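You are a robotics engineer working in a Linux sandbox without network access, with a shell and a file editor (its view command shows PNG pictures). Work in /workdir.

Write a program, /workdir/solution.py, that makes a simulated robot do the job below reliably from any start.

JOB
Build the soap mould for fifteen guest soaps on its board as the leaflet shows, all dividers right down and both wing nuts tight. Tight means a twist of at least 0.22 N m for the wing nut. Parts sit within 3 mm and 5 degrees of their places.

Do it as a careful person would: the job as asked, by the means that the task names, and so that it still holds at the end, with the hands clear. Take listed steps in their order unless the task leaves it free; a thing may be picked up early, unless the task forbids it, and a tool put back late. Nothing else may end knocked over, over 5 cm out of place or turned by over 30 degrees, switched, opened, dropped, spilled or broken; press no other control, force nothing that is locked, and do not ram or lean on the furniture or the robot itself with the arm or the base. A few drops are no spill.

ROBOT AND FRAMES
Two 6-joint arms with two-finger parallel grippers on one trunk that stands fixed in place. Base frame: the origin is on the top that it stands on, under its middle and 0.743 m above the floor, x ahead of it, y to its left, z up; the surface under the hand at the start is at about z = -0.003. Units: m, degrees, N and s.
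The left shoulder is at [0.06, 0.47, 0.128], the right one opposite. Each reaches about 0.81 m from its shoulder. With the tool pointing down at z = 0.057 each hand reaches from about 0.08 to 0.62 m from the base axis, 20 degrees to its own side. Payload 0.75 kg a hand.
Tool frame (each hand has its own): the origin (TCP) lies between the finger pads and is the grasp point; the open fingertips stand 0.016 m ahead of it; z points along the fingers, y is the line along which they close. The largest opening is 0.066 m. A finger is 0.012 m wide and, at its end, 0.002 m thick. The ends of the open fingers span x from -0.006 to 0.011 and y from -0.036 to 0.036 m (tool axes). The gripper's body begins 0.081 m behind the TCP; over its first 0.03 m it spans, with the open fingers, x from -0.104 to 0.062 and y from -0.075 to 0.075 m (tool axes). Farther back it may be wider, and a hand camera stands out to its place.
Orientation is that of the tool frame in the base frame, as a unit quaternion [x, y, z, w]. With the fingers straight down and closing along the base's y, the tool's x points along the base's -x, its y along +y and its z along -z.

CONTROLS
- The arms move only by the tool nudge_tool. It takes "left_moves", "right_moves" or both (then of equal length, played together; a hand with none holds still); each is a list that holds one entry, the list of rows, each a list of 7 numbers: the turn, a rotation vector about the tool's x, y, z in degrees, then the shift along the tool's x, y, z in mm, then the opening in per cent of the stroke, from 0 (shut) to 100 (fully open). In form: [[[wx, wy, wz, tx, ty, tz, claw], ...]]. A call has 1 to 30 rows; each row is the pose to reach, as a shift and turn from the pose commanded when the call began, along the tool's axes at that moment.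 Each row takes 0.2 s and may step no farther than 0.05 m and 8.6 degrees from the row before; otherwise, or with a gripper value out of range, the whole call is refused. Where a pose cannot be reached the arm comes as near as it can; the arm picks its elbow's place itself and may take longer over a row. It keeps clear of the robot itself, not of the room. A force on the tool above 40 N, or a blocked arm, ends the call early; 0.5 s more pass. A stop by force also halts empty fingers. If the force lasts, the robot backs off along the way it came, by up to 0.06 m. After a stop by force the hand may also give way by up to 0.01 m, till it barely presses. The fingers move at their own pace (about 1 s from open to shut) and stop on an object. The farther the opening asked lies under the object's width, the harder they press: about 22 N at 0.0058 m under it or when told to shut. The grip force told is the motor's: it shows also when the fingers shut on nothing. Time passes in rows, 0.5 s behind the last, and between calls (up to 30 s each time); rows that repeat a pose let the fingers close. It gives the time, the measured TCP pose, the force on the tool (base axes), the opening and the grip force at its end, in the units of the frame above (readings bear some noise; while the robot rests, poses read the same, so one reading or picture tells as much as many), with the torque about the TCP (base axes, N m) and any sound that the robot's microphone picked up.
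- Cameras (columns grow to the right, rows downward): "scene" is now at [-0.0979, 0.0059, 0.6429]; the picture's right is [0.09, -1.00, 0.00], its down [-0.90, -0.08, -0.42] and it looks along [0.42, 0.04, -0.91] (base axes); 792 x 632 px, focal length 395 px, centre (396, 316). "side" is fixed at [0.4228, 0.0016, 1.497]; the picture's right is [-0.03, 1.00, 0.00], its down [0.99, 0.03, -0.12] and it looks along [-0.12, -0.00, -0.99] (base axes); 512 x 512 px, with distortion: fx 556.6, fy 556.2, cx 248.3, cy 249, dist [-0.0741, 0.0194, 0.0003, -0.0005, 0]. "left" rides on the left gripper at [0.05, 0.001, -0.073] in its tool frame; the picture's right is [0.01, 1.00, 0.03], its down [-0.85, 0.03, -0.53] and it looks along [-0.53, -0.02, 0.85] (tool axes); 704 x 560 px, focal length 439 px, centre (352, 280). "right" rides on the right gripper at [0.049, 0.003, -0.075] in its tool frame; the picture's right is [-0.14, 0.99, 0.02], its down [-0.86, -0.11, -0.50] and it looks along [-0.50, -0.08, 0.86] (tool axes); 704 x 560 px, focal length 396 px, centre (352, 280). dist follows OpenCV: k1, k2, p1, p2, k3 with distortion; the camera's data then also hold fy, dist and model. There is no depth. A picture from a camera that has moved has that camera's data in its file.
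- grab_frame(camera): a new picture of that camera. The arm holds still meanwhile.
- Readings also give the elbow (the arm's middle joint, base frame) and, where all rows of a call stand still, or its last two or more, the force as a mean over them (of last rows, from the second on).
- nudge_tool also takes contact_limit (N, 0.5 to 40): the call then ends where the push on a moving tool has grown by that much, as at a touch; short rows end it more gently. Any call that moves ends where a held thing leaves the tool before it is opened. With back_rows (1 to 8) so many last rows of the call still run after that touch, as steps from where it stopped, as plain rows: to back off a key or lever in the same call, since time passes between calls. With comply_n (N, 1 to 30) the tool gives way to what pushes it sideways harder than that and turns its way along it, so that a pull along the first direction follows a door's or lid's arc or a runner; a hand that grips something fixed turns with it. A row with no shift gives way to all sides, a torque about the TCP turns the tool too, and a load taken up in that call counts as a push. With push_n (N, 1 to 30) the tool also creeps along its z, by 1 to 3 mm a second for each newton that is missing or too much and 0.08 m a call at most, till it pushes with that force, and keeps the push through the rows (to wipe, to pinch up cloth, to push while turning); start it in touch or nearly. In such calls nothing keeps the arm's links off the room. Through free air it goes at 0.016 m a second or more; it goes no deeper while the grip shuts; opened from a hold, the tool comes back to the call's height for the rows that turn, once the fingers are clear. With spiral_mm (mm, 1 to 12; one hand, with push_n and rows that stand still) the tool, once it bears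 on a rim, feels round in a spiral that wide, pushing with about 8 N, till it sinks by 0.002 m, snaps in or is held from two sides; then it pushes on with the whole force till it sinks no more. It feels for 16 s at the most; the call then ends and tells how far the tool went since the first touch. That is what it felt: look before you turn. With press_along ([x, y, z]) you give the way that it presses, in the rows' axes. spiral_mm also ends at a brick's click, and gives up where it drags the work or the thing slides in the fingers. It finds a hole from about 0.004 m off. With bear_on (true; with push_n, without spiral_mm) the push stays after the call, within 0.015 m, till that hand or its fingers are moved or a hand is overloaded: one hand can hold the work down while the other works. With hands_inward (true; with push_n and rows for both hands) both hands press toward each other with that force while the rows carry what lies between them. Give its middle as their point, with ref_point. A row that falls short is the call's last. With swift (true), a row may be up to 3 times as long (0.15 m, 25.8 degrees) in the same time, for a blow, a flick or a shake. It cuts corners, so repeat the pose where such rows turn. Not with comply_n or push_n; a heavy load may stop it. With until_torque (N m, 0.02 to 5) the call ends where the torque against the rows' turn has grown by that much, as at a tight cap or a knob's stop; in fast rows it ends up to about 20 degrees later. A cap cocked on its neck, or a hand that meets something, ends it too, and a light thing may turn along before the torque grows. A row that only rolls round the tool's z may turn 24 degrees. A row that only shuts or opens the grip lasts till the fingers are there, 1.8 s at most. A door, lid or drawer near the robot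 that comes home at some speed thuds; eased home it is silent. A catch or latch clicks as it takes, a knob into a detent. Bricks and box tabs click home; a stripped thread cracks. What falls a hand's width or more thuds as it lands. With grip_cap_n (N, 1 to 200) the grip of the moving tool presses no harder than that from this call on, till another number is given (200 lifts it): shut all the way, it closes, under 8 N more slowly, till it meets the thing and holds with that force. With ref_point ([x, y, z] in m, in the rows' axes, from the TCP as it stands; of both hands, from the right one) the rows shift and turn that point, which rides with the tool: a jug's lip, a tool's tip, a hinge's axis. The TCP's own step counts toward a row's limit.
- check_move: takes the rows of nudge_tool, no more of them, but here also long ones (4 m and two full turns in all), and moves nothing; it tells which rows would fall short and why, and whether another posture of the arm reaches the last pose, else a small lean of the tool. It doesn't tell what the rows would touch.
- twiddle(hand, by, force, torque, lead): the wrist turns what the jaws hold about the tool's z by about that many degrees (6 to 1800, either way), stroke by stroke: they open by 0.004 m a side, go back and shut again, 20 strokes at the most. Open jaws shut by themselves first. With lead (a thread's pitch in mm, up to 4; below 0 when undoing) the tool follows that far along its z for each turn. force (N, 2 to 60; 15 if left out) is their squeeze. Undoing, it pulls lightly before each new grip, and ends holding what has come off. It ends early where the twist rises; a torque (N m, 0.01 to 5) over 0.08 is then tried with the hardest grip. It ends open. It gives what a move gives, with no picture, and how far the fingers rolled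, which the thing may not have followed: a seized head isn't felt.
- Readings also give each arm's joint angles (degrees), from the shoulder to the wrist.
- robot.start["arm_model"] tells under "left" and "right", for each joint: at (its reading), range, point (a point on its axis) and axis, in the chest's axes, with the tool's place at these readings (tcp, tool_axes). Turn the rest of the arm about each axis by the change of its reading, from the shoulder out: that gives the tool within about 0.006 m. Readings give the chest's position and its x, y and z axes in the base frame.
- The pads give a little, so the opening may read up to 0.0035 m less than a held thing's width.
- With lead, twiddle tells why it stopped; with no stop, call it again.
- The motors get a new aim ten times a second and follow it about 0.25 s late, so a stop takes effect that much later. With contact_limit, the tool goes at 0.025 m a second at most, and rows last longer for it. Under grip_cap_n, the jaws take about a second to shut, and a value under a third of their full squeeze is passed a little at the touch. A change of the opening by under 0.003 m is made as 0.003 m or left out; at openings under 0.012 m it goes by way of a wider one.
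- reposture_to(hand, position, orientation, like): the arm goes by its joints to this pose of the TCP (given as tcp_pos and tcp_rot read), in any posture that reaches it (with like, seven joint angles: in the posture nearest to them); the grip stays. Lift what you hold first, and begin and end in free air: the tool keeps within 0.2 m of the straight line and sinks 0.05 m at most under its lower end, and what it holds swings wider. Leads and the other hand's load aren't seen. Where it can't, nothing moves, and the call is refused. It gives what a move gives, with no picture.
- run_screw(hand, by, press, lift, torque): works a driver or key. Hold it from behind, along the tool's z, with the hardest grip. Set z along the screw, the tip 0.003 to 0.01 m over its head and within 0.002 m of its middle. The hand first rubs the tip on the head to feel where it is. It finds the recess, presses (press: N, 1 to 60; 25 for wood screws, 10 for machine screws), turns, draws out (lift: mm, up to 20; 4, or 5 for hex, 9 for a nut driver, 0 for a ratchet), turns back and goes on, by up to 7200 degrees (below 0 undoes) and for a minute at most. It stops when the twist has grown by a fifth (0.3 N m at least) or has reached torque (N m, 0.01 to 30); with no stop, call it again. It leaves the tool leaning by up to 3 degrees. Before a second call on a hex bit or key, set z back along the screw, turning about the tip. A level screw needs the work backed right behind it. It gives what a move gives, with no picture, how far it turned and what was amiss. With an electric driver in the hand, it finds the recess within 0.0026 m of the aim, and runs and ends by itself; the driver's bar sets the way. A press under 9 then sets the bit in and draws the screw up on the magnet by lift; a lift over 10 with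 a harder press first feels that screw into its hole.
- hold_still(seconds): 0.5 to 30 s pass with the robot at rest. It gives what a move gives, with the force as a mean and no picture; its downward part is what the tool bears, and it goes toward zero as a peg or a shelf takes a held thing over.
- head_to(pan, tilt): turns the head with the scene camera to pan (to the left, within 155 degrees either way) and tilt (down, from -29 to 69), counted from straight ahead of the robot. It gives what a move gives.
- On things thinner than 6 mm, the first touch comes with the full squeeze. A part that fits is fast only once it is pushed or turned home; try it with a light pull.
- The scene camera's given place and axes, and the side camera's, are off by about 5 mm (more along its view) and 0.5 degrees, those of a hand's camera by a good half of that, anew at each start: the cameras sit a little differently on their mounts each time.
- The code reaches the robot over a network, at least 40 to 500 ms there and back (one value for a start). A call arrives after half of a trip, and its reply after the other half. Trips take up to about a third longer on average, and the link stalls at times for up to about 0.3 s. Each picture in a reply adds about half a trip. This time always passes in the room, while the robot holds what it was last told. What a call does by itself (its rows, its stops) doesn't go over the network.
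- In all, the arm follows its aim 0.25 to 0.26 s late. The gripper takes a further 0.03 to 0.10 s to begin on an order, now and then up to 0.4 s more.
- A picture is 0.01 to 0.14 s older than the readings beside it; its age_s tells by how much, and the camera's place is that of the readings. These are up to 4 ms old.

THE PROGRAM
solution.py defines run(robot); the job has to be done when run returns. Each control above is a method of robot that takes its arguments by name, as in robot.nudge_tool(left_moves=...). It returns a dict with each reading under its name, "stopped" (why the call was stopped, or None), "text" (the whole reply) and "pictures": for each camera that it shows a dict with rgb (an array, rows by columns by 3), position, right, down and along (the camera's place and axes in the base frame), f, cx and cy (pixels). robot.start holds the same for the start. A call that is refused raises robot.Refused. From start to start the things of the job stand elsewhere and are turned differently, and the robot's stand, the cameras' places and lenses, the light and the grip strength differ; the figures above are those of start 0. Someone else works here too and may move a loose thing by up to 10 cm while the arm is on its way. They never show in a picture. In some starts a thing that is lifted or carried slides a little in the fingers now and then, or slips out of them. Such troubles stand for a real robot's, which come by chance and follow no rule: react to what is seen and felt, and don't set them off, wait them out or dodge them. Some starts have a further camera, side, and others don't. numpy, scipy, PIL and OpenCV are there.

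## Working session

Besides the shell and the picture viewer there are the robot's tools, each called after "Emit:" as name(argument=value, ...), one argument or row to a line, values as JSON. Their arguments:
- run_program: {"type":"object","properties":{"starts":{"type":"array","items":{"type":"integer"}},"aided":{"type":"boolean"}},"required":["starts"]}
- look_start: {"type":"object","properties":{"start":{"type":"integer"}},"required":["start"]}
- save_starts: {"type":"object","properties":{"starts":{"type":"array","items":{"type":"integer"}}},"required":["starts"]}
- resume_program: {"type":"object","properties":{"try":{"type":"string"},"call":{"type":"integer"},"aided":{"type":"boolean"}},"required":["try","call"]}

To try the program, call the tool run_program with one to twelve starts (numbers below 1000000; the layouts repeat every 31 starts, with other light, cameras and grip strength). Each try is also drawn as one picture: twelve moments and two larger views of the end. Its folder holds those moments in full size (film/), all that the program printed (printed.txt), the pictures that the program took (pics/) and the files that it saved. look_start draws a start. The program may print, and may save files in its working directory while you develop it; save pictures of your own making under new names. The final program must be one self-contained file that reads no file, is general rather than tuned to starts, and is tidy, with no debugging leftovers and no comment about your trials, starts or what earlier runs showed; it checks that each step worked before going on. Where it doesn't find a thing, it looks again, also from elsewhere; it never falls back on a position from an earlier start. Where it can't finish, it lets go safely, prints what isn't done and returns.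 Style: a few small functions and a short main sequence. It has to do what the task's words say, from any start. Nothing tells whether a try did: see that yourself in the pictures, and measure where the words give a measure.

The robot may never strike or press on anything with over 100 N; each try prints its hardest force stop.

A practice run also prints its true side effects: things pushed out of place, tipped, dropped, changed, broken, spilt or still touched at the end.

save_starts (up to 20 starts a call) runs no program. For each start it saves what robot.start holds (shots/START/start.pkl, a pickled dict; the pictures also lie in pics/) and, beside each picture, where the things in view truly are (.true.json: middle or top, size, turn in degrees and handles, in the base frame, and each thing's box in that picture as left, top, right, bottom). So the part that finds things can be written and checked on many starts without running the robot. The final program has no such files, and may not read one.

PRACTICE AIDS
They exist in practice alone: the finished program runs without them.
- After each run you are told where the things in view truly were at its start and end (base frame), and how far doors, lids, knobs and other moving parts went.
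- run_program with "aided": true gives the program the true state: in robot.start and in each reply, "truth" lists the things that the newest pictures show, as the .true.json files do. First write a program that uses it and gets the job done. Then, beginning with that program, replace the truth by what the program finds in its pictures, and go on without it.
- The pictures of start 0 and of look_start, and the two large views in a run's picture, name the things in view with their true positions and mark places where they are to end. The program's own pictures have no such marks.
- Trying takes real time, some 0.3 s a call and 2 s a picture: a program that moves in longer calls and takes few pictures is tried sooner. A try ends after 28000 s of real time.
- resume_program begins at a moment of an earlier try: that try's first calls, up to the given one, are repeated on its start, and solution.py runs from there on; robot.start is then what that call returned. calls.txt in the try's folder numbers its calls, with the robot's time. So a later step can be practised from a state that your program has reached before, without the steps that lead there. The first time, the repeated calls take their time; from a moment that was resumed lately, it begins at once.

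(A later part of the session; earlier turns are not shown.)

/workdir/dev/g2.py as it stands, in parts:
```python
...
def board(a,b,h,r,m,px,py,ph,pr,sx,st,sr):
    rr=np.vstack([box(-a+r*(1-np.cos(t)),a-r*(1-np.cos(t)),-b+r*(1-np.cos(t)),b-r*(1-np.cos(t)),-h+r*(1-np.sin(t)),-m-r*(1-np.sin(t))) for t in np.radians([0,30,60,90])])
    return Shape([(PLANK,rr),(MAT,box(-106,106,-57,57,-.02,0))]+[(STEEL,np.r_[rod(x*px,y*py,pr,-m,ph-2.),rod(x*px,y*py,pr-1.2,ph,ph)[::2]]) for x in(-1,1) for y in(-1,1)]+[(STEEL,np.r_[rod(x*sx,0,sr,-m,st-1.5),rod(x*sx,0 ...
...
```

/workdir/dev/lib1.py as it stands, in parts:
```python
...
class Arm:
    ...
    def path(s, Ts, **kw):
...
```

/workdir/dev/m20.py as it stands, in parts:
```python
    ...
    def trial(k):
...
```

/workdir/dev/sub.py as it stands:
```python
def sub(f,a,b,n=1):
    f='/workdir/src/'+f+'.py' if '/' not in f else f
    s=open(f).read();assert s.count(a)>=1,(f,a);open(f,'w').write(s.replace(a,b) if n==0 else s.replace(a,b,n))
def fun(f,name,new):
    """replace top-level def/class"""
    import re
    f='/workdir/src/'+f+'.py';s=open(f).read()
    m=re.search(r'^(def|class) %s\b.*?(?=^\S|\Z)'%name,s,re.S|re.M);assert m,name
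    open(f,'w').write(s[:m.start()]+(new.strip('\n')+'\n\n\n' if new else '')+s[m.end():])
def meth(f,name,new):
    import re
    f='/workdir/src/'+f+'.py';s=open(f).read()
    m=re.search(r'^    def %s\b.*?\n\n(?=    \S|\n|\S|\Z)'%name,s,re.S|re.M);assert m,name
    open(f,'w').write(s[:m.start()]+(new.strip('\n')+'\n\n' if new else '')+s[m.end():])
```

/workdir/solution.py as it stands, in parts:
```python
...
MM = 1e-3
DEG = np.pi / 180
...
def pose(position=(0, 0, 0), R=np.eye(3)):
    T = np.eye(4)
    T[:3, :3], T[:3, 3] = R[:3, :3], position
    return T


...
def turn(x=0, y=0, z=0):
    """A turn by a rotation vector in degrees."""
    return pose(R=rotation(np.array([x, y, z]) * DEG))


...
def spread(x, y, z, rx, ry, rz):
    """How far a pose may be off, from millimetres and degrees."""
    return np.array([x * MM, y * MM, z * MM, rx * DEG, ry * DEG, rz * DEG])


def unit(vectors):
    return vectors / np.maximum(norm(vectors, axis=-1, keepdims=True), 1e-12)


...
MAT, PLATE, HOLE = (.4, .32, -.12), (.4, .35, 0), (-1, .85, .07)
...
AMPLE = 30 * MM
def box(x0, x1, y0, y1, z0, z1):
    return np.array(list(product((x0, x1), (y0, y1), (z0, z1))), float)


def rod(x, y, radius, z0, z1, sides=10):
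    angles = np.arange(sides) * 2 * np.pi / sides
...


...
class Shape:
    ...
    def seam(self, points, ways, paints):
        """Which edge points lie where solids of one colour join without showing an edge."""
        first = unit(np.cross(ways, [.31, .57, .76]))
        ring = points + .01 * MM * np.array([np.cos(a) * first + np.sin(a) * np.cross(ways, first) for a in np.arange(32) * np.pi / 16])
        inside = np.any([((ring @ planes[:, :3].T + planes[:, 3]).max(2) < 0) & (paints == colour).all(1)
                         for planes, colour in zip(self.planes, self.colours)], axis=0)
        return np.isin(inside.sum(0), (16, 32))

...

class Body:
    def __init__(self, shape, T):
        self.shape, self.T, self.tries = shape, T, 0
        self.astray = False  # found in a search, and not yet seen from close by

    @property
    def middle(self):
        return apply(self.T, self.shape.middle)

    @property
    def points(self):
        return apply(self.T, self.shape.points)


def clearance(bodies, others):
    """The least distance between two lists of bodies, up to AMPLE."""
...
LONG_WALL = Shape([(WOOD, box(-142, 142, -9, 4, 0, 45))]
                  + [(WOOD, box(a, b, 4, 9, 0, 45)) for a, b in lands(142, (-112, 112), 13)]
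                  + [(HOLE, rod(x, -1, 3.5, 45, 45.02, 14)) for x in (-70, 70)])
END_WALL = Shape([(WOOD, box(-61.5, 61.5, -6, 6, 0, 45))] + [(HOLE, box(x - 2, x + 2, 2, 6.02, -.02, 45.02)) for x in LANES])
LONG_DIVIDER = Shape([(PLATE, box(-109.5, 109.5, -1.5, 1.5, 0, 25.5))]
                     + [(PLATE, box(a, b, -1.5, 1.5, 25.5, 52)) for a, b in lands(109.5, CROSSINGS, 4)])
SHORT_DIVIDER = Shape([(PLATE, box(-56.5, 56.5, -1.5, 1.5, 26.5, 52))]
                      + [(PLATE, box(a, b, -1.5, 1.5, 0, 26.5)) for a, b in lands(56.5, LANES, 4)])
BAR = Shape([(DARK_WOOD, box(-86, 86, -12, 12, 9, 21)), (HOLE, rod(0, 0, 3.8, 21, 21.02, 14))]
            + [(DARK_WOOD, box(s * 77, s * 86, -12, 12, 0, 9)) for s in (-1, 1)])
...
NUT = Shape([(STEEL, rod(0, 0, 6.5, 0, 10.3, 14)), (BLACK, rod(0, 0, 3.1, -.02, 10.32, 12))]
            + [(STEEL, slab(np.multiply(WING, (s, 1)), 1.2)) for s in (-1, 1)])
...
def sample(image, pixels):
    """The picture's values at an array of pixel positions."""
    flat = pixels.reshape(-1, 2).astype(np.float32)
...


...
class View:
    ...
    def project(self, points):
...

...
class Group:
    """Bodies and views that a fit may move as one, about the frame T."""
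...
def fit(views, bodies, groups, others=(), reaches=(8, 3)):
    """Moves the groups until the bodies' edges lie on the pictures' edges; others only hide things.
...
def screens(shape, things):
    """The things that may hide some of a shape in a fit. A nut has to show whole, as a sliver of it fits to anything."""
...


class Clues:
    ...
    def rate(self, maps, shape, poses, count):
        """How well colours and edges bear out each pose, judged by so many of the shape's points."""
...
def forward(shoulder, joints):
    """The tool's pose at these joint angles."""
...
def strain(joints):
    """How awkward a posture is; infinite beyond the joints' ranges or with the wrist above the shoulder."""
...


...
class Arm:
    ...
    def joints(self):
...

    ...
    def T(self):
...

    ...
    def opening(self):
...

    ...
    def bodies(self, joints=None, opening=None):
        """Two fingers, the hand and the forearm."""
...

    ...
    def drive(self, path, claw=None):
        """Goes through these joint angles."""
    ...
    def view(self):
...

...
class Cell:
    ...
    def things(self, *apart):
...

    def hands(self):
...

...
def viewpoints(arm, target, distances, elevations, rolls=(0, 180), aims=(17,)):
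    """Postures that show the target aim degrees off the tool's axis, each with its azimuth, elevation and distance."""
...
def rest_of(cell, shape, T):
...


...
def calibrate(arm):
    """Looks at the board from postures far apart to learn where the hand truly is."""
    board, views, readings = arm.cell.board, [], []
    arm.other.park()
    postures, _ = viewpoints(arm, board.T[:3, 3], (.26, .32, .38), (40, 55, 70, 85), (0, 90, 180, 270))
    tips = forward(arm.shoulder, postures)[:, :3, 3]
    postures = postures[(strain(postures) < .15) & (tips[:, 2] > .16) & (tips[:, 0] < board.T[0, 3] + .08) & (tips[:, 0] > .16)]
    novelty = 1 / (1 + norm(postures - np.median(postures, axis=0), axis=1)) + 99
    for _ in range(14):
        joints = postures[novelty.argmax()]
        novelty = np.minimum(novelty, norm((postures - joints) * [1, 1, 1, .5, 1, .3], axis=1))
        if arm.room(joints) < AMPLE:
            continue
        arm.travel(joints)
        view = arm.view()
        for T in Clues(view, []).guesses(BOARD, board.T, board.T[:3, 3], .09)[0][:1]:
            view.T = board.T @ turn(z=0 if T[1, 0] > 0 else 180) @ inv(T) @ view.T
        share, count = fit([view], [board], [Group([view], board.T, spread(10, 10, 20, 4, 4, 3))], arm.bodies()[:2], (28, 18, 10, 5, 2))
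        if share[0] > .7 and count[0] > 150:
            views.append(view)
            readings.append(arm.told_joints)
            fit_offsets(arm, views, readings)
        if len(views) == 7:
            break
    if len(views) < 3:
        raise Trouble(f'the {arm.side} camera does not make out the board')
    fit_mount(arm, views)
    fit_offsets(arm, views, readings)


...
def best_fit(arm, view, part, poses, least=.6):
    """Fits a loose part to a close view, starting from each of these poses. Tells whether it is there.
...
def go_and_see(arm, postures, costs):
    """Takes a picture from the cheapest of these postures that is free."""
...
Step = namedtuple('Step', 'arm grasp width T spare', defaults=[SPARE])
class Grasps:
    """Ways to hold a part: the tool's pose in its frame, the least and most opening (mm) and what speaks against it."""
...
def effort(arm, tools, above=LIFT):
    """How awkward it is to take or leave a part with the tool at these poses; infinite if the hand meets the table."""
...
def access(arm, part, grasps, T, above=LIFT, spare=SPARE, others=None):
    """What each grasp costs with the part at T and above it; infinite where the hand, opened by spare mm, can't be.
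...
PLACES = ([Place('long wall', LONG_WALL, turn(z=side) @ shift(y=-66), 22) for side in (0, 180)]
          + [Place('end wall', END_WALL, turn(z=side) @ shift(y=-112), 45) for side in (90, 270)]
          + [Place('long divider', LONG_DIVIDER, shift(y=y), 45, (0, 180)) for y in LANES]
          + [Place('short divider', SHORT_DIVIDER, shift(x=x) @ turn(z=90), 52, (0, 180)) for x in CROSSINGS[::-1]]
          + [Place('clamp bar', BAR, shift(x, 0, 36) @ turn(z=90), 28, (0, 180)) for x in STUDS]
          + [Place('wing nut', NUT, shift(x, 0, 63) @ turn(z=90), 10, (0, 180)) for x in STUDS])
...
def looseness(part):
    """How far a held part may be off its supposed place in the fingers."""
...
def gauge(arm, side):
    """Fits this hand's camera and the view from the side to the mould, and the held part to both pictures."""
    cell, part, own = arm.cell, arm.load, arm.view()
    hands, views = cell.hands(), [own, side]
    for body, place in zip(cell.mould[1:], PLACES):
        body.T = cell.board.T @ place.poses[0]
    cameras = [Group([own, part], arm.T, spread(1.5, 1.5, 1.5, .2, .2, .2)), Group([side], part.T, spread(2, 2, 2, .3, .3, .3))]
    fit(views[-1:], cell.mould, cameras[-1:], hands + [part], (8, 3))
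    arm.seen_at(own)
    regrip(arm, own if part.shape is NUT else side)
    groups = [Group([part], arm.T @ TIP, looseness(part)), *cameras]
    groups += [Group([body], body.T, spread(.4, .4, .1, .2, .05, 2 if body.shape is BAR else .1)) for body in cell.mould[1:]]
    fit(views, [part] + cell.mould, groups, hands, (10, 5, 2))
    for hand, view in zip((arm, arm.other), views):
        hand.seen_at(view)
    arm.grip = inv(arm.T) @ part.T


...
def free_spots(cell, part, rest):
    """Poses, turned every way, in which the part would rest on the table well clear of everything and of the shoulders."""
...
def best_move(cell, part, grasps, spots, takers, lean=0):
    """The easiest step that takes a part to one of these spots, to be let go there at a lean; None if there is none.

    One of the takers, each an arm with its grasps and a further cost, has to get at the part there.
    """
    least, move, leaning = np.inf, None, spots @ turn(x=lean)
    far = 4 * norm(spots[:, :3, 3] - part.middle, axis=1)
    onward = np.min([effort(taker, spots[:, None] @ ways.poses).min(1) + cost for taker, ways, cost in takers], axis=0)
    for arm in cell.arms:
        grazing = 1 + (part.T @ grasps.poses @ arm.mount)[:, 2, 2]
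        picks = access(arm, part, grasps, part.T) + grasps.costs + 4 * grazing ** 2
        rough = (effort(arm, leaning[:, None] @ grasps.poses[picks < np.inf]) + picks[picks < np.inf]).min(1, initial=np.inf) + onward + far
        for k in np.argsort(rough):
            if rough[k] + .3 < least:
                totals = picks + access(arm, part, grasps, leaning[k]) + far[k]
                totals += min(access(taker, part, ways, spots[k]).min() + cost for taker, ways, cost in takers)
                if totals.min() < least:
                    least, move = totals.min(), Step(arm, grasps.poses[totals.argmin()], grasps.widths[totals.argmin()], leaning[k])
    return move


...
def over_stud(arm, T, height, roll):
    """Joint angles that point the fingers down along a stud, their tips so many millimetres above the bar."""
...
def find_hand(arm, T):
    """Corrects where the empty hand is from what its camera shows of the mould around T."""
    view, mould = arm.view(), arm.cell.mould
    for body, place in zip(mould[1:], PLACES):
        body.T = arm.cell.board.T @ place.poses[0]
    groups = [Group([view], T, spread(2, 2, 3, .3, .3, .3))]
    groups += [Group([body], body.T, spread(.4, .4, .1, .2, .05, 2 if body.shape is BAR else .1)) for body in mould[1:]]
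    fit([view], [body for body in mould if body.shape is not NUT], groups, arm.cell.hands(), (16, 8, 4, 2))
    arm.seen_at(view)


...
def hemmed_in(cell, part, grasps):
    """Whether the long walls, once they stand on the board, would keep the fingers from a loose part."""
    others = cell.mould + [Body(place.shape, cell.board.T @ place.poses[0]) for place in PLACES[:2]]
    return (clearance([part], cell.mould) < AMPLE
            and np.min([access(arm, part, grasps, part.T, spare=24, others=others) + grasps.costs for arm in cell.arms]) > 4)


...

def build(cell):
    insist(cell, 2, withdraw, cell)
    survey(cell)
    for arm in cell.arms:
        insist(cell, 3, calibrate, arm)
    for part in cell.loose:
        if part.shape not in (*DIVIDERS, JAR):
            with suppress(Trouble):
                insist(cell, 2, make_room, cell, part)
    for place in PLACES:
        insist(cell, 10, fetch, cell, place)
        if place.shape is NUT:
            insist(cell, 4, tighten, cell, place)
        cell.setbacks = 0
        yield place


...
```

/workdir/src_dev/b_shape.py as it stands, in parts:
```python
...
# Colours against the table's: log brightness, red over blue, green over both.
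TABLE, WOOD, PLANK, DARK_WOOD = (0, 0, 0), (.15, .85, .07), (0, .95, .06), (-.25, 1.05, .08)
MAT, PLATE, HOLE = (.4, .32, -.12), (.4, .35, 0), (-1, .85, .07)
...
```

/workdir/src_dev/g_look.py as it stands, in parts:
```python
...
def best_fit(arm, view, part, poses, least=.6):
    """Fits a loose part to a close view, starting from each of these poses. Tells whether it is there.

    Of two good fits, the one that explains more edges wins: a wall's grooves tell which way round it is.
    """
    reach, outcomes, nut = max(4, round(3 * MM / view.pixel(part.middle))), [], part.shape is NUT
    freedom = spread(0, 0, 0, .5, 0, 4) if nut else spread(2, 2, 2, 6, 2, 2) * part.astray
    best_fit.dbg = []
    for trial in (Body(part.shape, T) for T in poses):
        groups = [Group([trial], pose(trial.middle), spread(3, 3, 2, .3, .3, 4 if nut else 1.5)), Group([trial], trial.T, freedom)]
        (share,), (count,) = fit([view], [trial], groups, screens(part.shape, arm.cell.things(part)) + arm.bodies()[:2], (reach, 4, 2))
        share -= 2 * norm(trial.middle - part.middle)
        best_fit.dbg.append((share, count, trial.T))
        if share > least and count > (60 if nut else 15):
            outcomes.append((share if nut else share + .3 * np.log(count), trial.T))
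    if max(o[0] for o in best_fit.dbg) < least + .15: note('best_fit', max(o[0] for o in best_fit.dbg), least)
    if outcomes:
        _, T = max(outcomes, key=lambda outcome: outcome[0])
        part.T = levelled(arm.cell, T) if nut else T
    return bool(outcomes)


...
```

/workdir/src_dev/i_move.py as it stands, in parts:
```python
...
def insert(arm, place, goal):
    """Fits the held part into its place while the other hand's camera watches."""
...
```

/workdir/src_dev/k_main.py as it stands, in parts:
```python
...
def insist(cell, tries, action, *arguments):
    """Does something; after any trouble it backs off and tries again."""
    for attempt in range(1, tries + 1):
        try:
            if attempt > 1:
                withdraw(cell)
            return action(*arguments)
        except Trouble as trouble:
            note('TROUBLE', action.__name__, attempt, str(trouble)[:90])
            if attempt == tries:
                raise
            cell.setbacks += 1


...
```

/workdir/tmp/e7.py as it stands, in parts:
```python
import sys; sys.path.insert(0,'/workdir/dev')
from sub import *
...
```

```bash
cd /workdir; cat > tmp/e8.py <<'EOF'
import sys; sys.path.insert(0,'/workdir/dev')
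from sub import *
sub('b_shape',"TABLE, WOOD, PLANK, DARK_WOOD = (0, 0, 0), (.15","WOOD, PLANK, DARK_WOOD = (.15")
sub('k_main','''            if attempt == tries:
                raise
''','''            if attempt == tries:
                raise
            print(f'Trying again: {trouble}.')
''')
EOF
python3 tmp/e8.py; python3 mkfinal.py; awk 'length>124 {print FILENAME": "FNR": "$0}' src/*.py | grep -v -E "note\(|\.dbg|push_home\.L"
```

```text
1764 lines; over 130: [(148, 136), (524, 133), (985, 136), (1013, 131), (1014, 135), (1355, 131), (1361, 136), (1493, 134), (1499, 136), (1544, 140), (1550, 132), (1710, 131), (1711, 138)]
unused {'__init__', 'run', '_'}
undefined set()
src/b_shape.py: 58:         ring = points + .01 * MM * np.array([np.cos(a) * first + np.sin(a) * np.cross(ways, first) for a in np.arange(32) * np.pi / 16])
src/c_parts.py: 9: END_WALL = Shape([(WOOD, box(-61.5, 61.5, -6, 6, 0, 45))] + [(HOLE, box(x - 2, x + 2, 2, 6.02, -.02, 45.02)) for x in LANES])
src/d_fit.py: 81:         right |= (abs(want[..., 1]) > .8) & (change[..., 0] * np.sign(want[..., 1]) > .6)  # in deep shadow the table has no hue
src/d_zfind.py: 128:             scores = np.concatenate([self.rate(maps, shape, some, count) for some in np.array_split(poses, len(poses) // 20000 + 1)])
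src/g_look.py: 64:     """Adds the parts of a shape that this view shows resting in one of these ways, unless they are known or have proved false."""
src/g_look.py: 137:     postures = postures[(strain(postures) < .15) & (tips[:, 2] > .16) & (tips[:, 0] < board.T[0, 3] + .08) & (tips[:, 0] > .16)]
src/g_look.py: 148:         share, count = fit([view], [board], [Group([view], board.T, spread(10, 10, 20, 4, 4, 3))], arm.bodies()[:2], (28, 18, 10, 5, 2))
src/g_look.py: 177:         groups = [Group([trial], pose(trial.middle), spread(3, 3, 2, .3, .3, 4 if nut else 1.5)), Group([trial], trial.T, freedom)]
src/g_look.py: 178:         (share,), (count,) = fit([view], [trial], groups, screens(part.shape, arm.cell.things(part)) + arm.bodies()[:2], (reach, 4, 2))
src/g_look.py: 209:     guesses = [clues.guesses(NUT, rest, nut.middle, .025)[0] for rest in (*ways, ways[1] @ turn(z=16), ways[1] @ turn(z=-16))]
src/g_look.py: 211:     clutter = sample(np.float32(clues.odd | clues.sharp), view.project(nut.middle + rod(0, 0, 36, -5, 10, 40) * MM)[0]).mean()
src/h_plan.py: 84:     """What each grasp of a loose part costs each arm, and the spare opening. At a pinch, fingers may wedge loose things aside."""
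src/i_move.py: 100:     postures, (azimuth, elevation, distance) = viewpoints(arm, T[:3, 3], distances, (25, 35, 45), (0, 150, 180, 210), (14, 22, 30))
src/i_move.py: 106:     costs = strain(postures) + abs(aside - 55) / 40 + abs(elevation - 35) / 30 + 8 * hidden + 10 * distance + 9 * (tools[:, 0, 3] > .42)
src/i_move.py: 116:     cameras = [Group([own, part], arm.T, spread(1.5, 1.5, 1.5, .2, .2, .2)), Group([side], part.T, spread(2, 2, 2, .3, .3, .3))]
src/i_move.py: 121:     groups += [Group([body], body.T, spread(.4, .4, .1, .2, .05, 2 if body.shape is BAR else .1)) for body in cell.mould[1:]]
src/i_move.py: 242:     host, span = {END_WALL: (LONG_WALL, 59), LONG_DIVIDER: (END_WALL, 108), SHORT_DIVIDER: (LONG_DIVIDER, 19.5)}.get(shape, (None, 0))
src/i_move.py: 248:         proper = min((cell.board.T @ T for place in PLACES if place.shape is host for T in place.poses), key=lambda T: norm(T - body.T))
src/j_nuts.py: 40:         rough = (effort(arm, leaning[:, None] @ grasps.poses[picks < np.inf]) + picks[picks < np.inf]).min(1, initial=np.inf) + onward + far
src/j_nuts.py: 46:                     least, move = totals.min(), Step(arm, grasps.poses[totals.argmin()], grasps.widths[totals.argmin()], leaning[k])
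src/j_nuts.py: 122:     arm.drive([over_stud(arm, T, height + lift, angle) for lift, angle in ((5, arm.joints[5] / DEG), (5, roll - 8), (0, roll))])
src/k_main.py: 42:             and np.min([access(arm, part, grasps, part.T, spare=24, others=others) + grasps.costs for arm in cell.arms]) > 4)
src/k_main.py: 53:     plain = Grasps(way for way in zip(grasps.poses, grasps.widths, grasps.costs) if way[2] < 1.1 and (part.T @ way[0])[2, 2] < -.5)
src/k_main.py: 54:     move = best_move(cell, part, plain, free_spots(cell, part, rest_of(cell, part.shape, part.T)), [(arm, plain, 0) for arm in cell.arms])
```

```bash
cd /workdir; cat > tmp/e9.py <<'EOF'
import sys; sys.path.insert(0,'/workdir/dev')
from sub import *
sub('b_shape','''        first = unit(np.cross(ways, [.31, .57, .76]))
        ring = points + .01 * MM * np.array([np.cos(a) * first + np.sin(a) * np.cross(ways, first) for a in np.arange(32) * np.pi / 16])
''','''        first, angles = unit(np.cross(ways, [.31, .57, .76])), np.arange(32) * np.pi / 16
        ring = points + .01 * MM * np.array([np.cos(a) * first + np.sin(a) * np.cross(ways, first) for a in angles])
''')
sub('b_shape','''class Body:
''','''class Body:
    """A shape at a pose."""

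''')
sub('c_parts',"0, 45))] + [(HOLE, box(x - 2","0, 45))]\n                 + [(HOLE, box(x - 2")
sub('d_fit',"        right |= (abs(want[..., 1]) > .8) & (change[..., 0] * np.sign(want[..., 1]) > .6)  # in deep shadow the table has no hue",
 "        right |= (abs(want[..., 1]) > .8) & (change[..., 0] * np.sign(want[..., 1]) > .6)  # deep shadow has no hue")
sub('d_zfind',"            scores = np.concatenate([self.rate(maps, shape, some, count) for some in np.array_split(poses, len(poses) // 20000 + 1)])",
"            batches = np.array_split(poses, len(poses) // 20000 + 1)\n            scores = np.concatenate([self.rate(maps, shape, batch, count) for batch in batches])")
sub('g_look',"that this view shows resting in one of these ways, unless they are known or have proved false.","that a view shows resting in these ways, unless they are known or have proved false.")
sub('g_look','''    tips = forward(arm.shoulder, postures)[:, :3, 3]
    postures = postures[(strain(postures) < .15) & (tips[:, 2] > .16) & (tips[:, 0] < board.T[0, 3] + .08) & (tips[:, 0] > .16)]
''','''    x, _, z = forward(arm.shoulder, postures)[:, :3, 3].T
    postures = postures[(strain(postures) < .15) & (z > .16) & (x > .16) & (x < board.T[0, 3] + .08)]
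''')
sub('g_look','''        share, count = fit([view], [board], [Group([view], board.T, spread(10, 10, 20, 4, 4, 3))], arm''','''        group = Group([view], board.T, spread(10, 10, 20, 4, 4, 3))
        share, count = fit([view], [board], [group], arm''')
sub('g_look','''    best_fit.dbg = []
''','''    others = screens(part.shape, arm.cell.things(part)) + arm.bodies()[:2]
    best_fit.dbg = []
''')
sub('g_look',"4 if nut else 1.5)), Group([trial], trial.T, freedom)]","4 if nut else 1.5)),\n                  Group([trial], trial.T, freedom)]")
sub('g_look',"groups, screens(part.shape, arm.cell.things(part)) + arm.bodies()[:2], (reach","groups, others, (reach")
sub('g_look','''    guesses = [clues.guesses(NUT, rest, nut.middle, .025)[0] for rest in (*ways, ways[1] @ turn(z=16), ways[1] @ turn(z=-16))]
''','''    ways += [ways[1] @ turn(z=16), ways[1] @ turn(z=-16)]
    guesses = [clues.guesses(NUT, rest, nut.middle, .025)[0] for rest in ways]
''')
sub('g_look','''    clutter = sample(np.float32(clues.odd | clues.sharp), view.project(nut.middle + rod(0, 0, 36, -5, 10, 40) * MM)[0]).mean()
''','''    around = view.project(nut.middle + rod(0, 0, 36, -5, 10, 40) * MM)[0]
    clutter = sample(np.float32(clues.odd | clues.sharp), around).mean()
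''')
sub('h_plan','''and the spare opening. At a pinch, fingers may wedge loose things aside."""''','''and the spare opening.

    At a pinch the fingers open less, or even wedge loose things aside.
    """''')
sub('i_move','''    postures, (azimuth, elevation, distance) = viewpoints(arm, T[:3, 3], distances, (25, 35, 45), (0, 150, 180, 210), (14, 22, 30))''',
'''    postures, (azimuth, elevation, distance) = viewpoints(arm, T[:3, 3], distances, elevations=(25, 35, 45),
                                                          rolls=(0, 150, 180, 210), aims=(14, 22, 30))''')
sub('i_move','''    costs = strain(postures) + abs(aside - 55) / 40 + abs(elevation - 35) / 30 + 8 * hidden + 10 * distance + 9 * (tools[:, 0, 3] > .42)
    return go_and_see(arm, postures, costs)
''','''    costs = strain(postures) + abs(aside - 55) / 40 + abs(elevation - 35) / 30 + 8 * hidden + 10 * distance
    return go_and_see(arm, postures, costs + 9 * (tools[:, 0, 3] > .42))


def play(cell):
    """Supposes the fitted parts to be just in their places, and gives the groups by which a fit finds their play."""
    parts = cell.mould[1:]
    for part, place in zip(parts, PLACES):
        part.T = cell.board.T @ place.poses[0]
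    return [Group([part], part.T, spread(.4, .4, .1, .2, .05, 2 if part.shape is BAR else .1)) for part in parts]
''')
sub('i_move','''    hands, views = cell.hands(), [own, side]
    for body, place in zip(cell.mould[1:], PLACES):
        body.T = cell.board.T @ place.poses[0]
''','''    hands, views, fitted = cell.hands(), [own, side], play(cell)
''')
sub('i_move',".2, .2, .2)), Group([side]",".2, .2, .2)),\n               Group([side]")
sub('i_move','''looseness(part)), *cameras]
    groups += [Group([body], body.T, spread(.4, .4, .1, .2, .05, 2 if body.shape is BAR else .1)) for body in cell.mould[1:]]
''','''looseness(part)), *cameras, *fitted]
''')
sub('j_nuts','''    for body, place in zip(mould[1:], PLACES):
        body.T = arm.cell.board.T @ place.poses[0]
    groups = [Group([view], T, spread(2, 2, 3, .3, .3, .3))]
    groups += [Group([body], body.T, spread(.4, .4, .1, .2, .05, 2 if body.shape is BAR else .1)) for body in mould[1:]]
''','''    groups = [Group([view], T, spread(2, 2, 3, .3, .3, .3)), *play(arm.cell)]
''')
sub('i_move','''    host, span = {END_WALL: (LONG_WALL, 59), LONG_DIVIDER: (END_WALL, 108), SHORT_DIVIDER: (LONG_DIVIDER, 19.5)}.get(shape, (None, 0))
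    if not host:
        return goal
    misses = []
''','''    hosts = {END_WALL: (LONG_WALL, 59), LONG_DIVIDER: (END_WALL, 108), SHORT_DIVIDER: (LONG_DIVIDER, 19.5)}
    if shape not in hosts:
        return goal
    (host, span), misses = hosts[shape], []
    places = [cell.board.T @ T for place in PLACES if place.shape is host for T in place.poses]
''')
sub('i_move',"proper = min((cell.board.T @ T for place in PLACES if place.shape is host for T in place.poses), key","proper = min(places, key")
sub('j_nuts','''        rough = (effort(arm, leaning[:, None] @ grasps.poses[picks < np.inf]) + picks[picks < np.inf]).min(1, initial=np.inf) + onward + far
''','''        free = np.isfinite(picks)
        rough = (effort(arm, leaning[:, None] @ grasps.poses[free]) + picks[free]).min(1, initial=np.inf) + onward + far
''')
sub('j_nuts','''                if totals.min() < least:
                    least, move = totals.min(), Step(arm, grasps.poses[totals.argmin()], grasps.widths[totals.argmin()], leaning[k])
''','''                best = totals.argmin()
                if totals[best] < least:
                    least, move = totals[best], Step(arm, grasps.poses[best], grasps.widths[best], leaning[k])
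''')
sub('j_nuts','''    arm.drive([over_stud(arm, T, height + lift, angle) for lift, angle in ((5, arm.joints[5] / DEG), (5, roll - 8), (0, roll))])
''','''    way_back = (5, arm.joints[5] / DEG), (5, roll - 8), (0, roll)
    arm.drive([over_stud(arm, T, height + lift, angle) for lift, angle in way_back])
''')
sub('k_main','''    return (clearance([part], cell.mould) < AMPLE
            and np.min([access(arm, part, grasps, part.T, spare=24, others=others) + grasps.costs for arm in cell.arms]) > 4)
''','''    return clearance([part], cell.mould) < AMPLE and all(
        (access(arm, part, grasps, part.T, spare=24, others=others) + grasps.costs).min() > 4 for arm in cell.arms)
''')
sub('k_main','''    plain = Grasps(way for way in zip(grasps.poses, grasps.widths, grasps.costs) if way[2] < 1.1 and (part.T @ way[0])[2, 2] < -.5)
    move = best_move(cell, part, plain, free_spots(cell, part, rest_of(cell, part.shape, part.T)), [(arm, plain, 0) for arm in cell.arms])
''','''    plain = Grasps((grasp, width, cost) for grasp, width, cost in zip(grasps.poses, grasps.widths, grasps.costs)
                   if cost < 1.1 and (part.T @ grasp)[2, 2] < -.5)
    spots = free_spots(cell, part, rest_of(cell, part.shape, part.T))
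    move = best_move(cell, part, plain, spots, [(arm, plain, 0) for arm in cell.arms])
''')
sub('k_main','''def build(cell):
''','''def build(cell):
    """Does the job in the leaflet's order, and yields each place once it is done."""
''')
EOF
python3 tmp/e9.py; python3 mkfinal.py; awk 'length>122' solution.py | wc -l; cp solution.py final1.py; rm -rf src_bak4; cp -r src src_bak4
```

```text
1787 lines; over 130: []
unused {'__init__', '_', 'run'}
undefined set()
7
```

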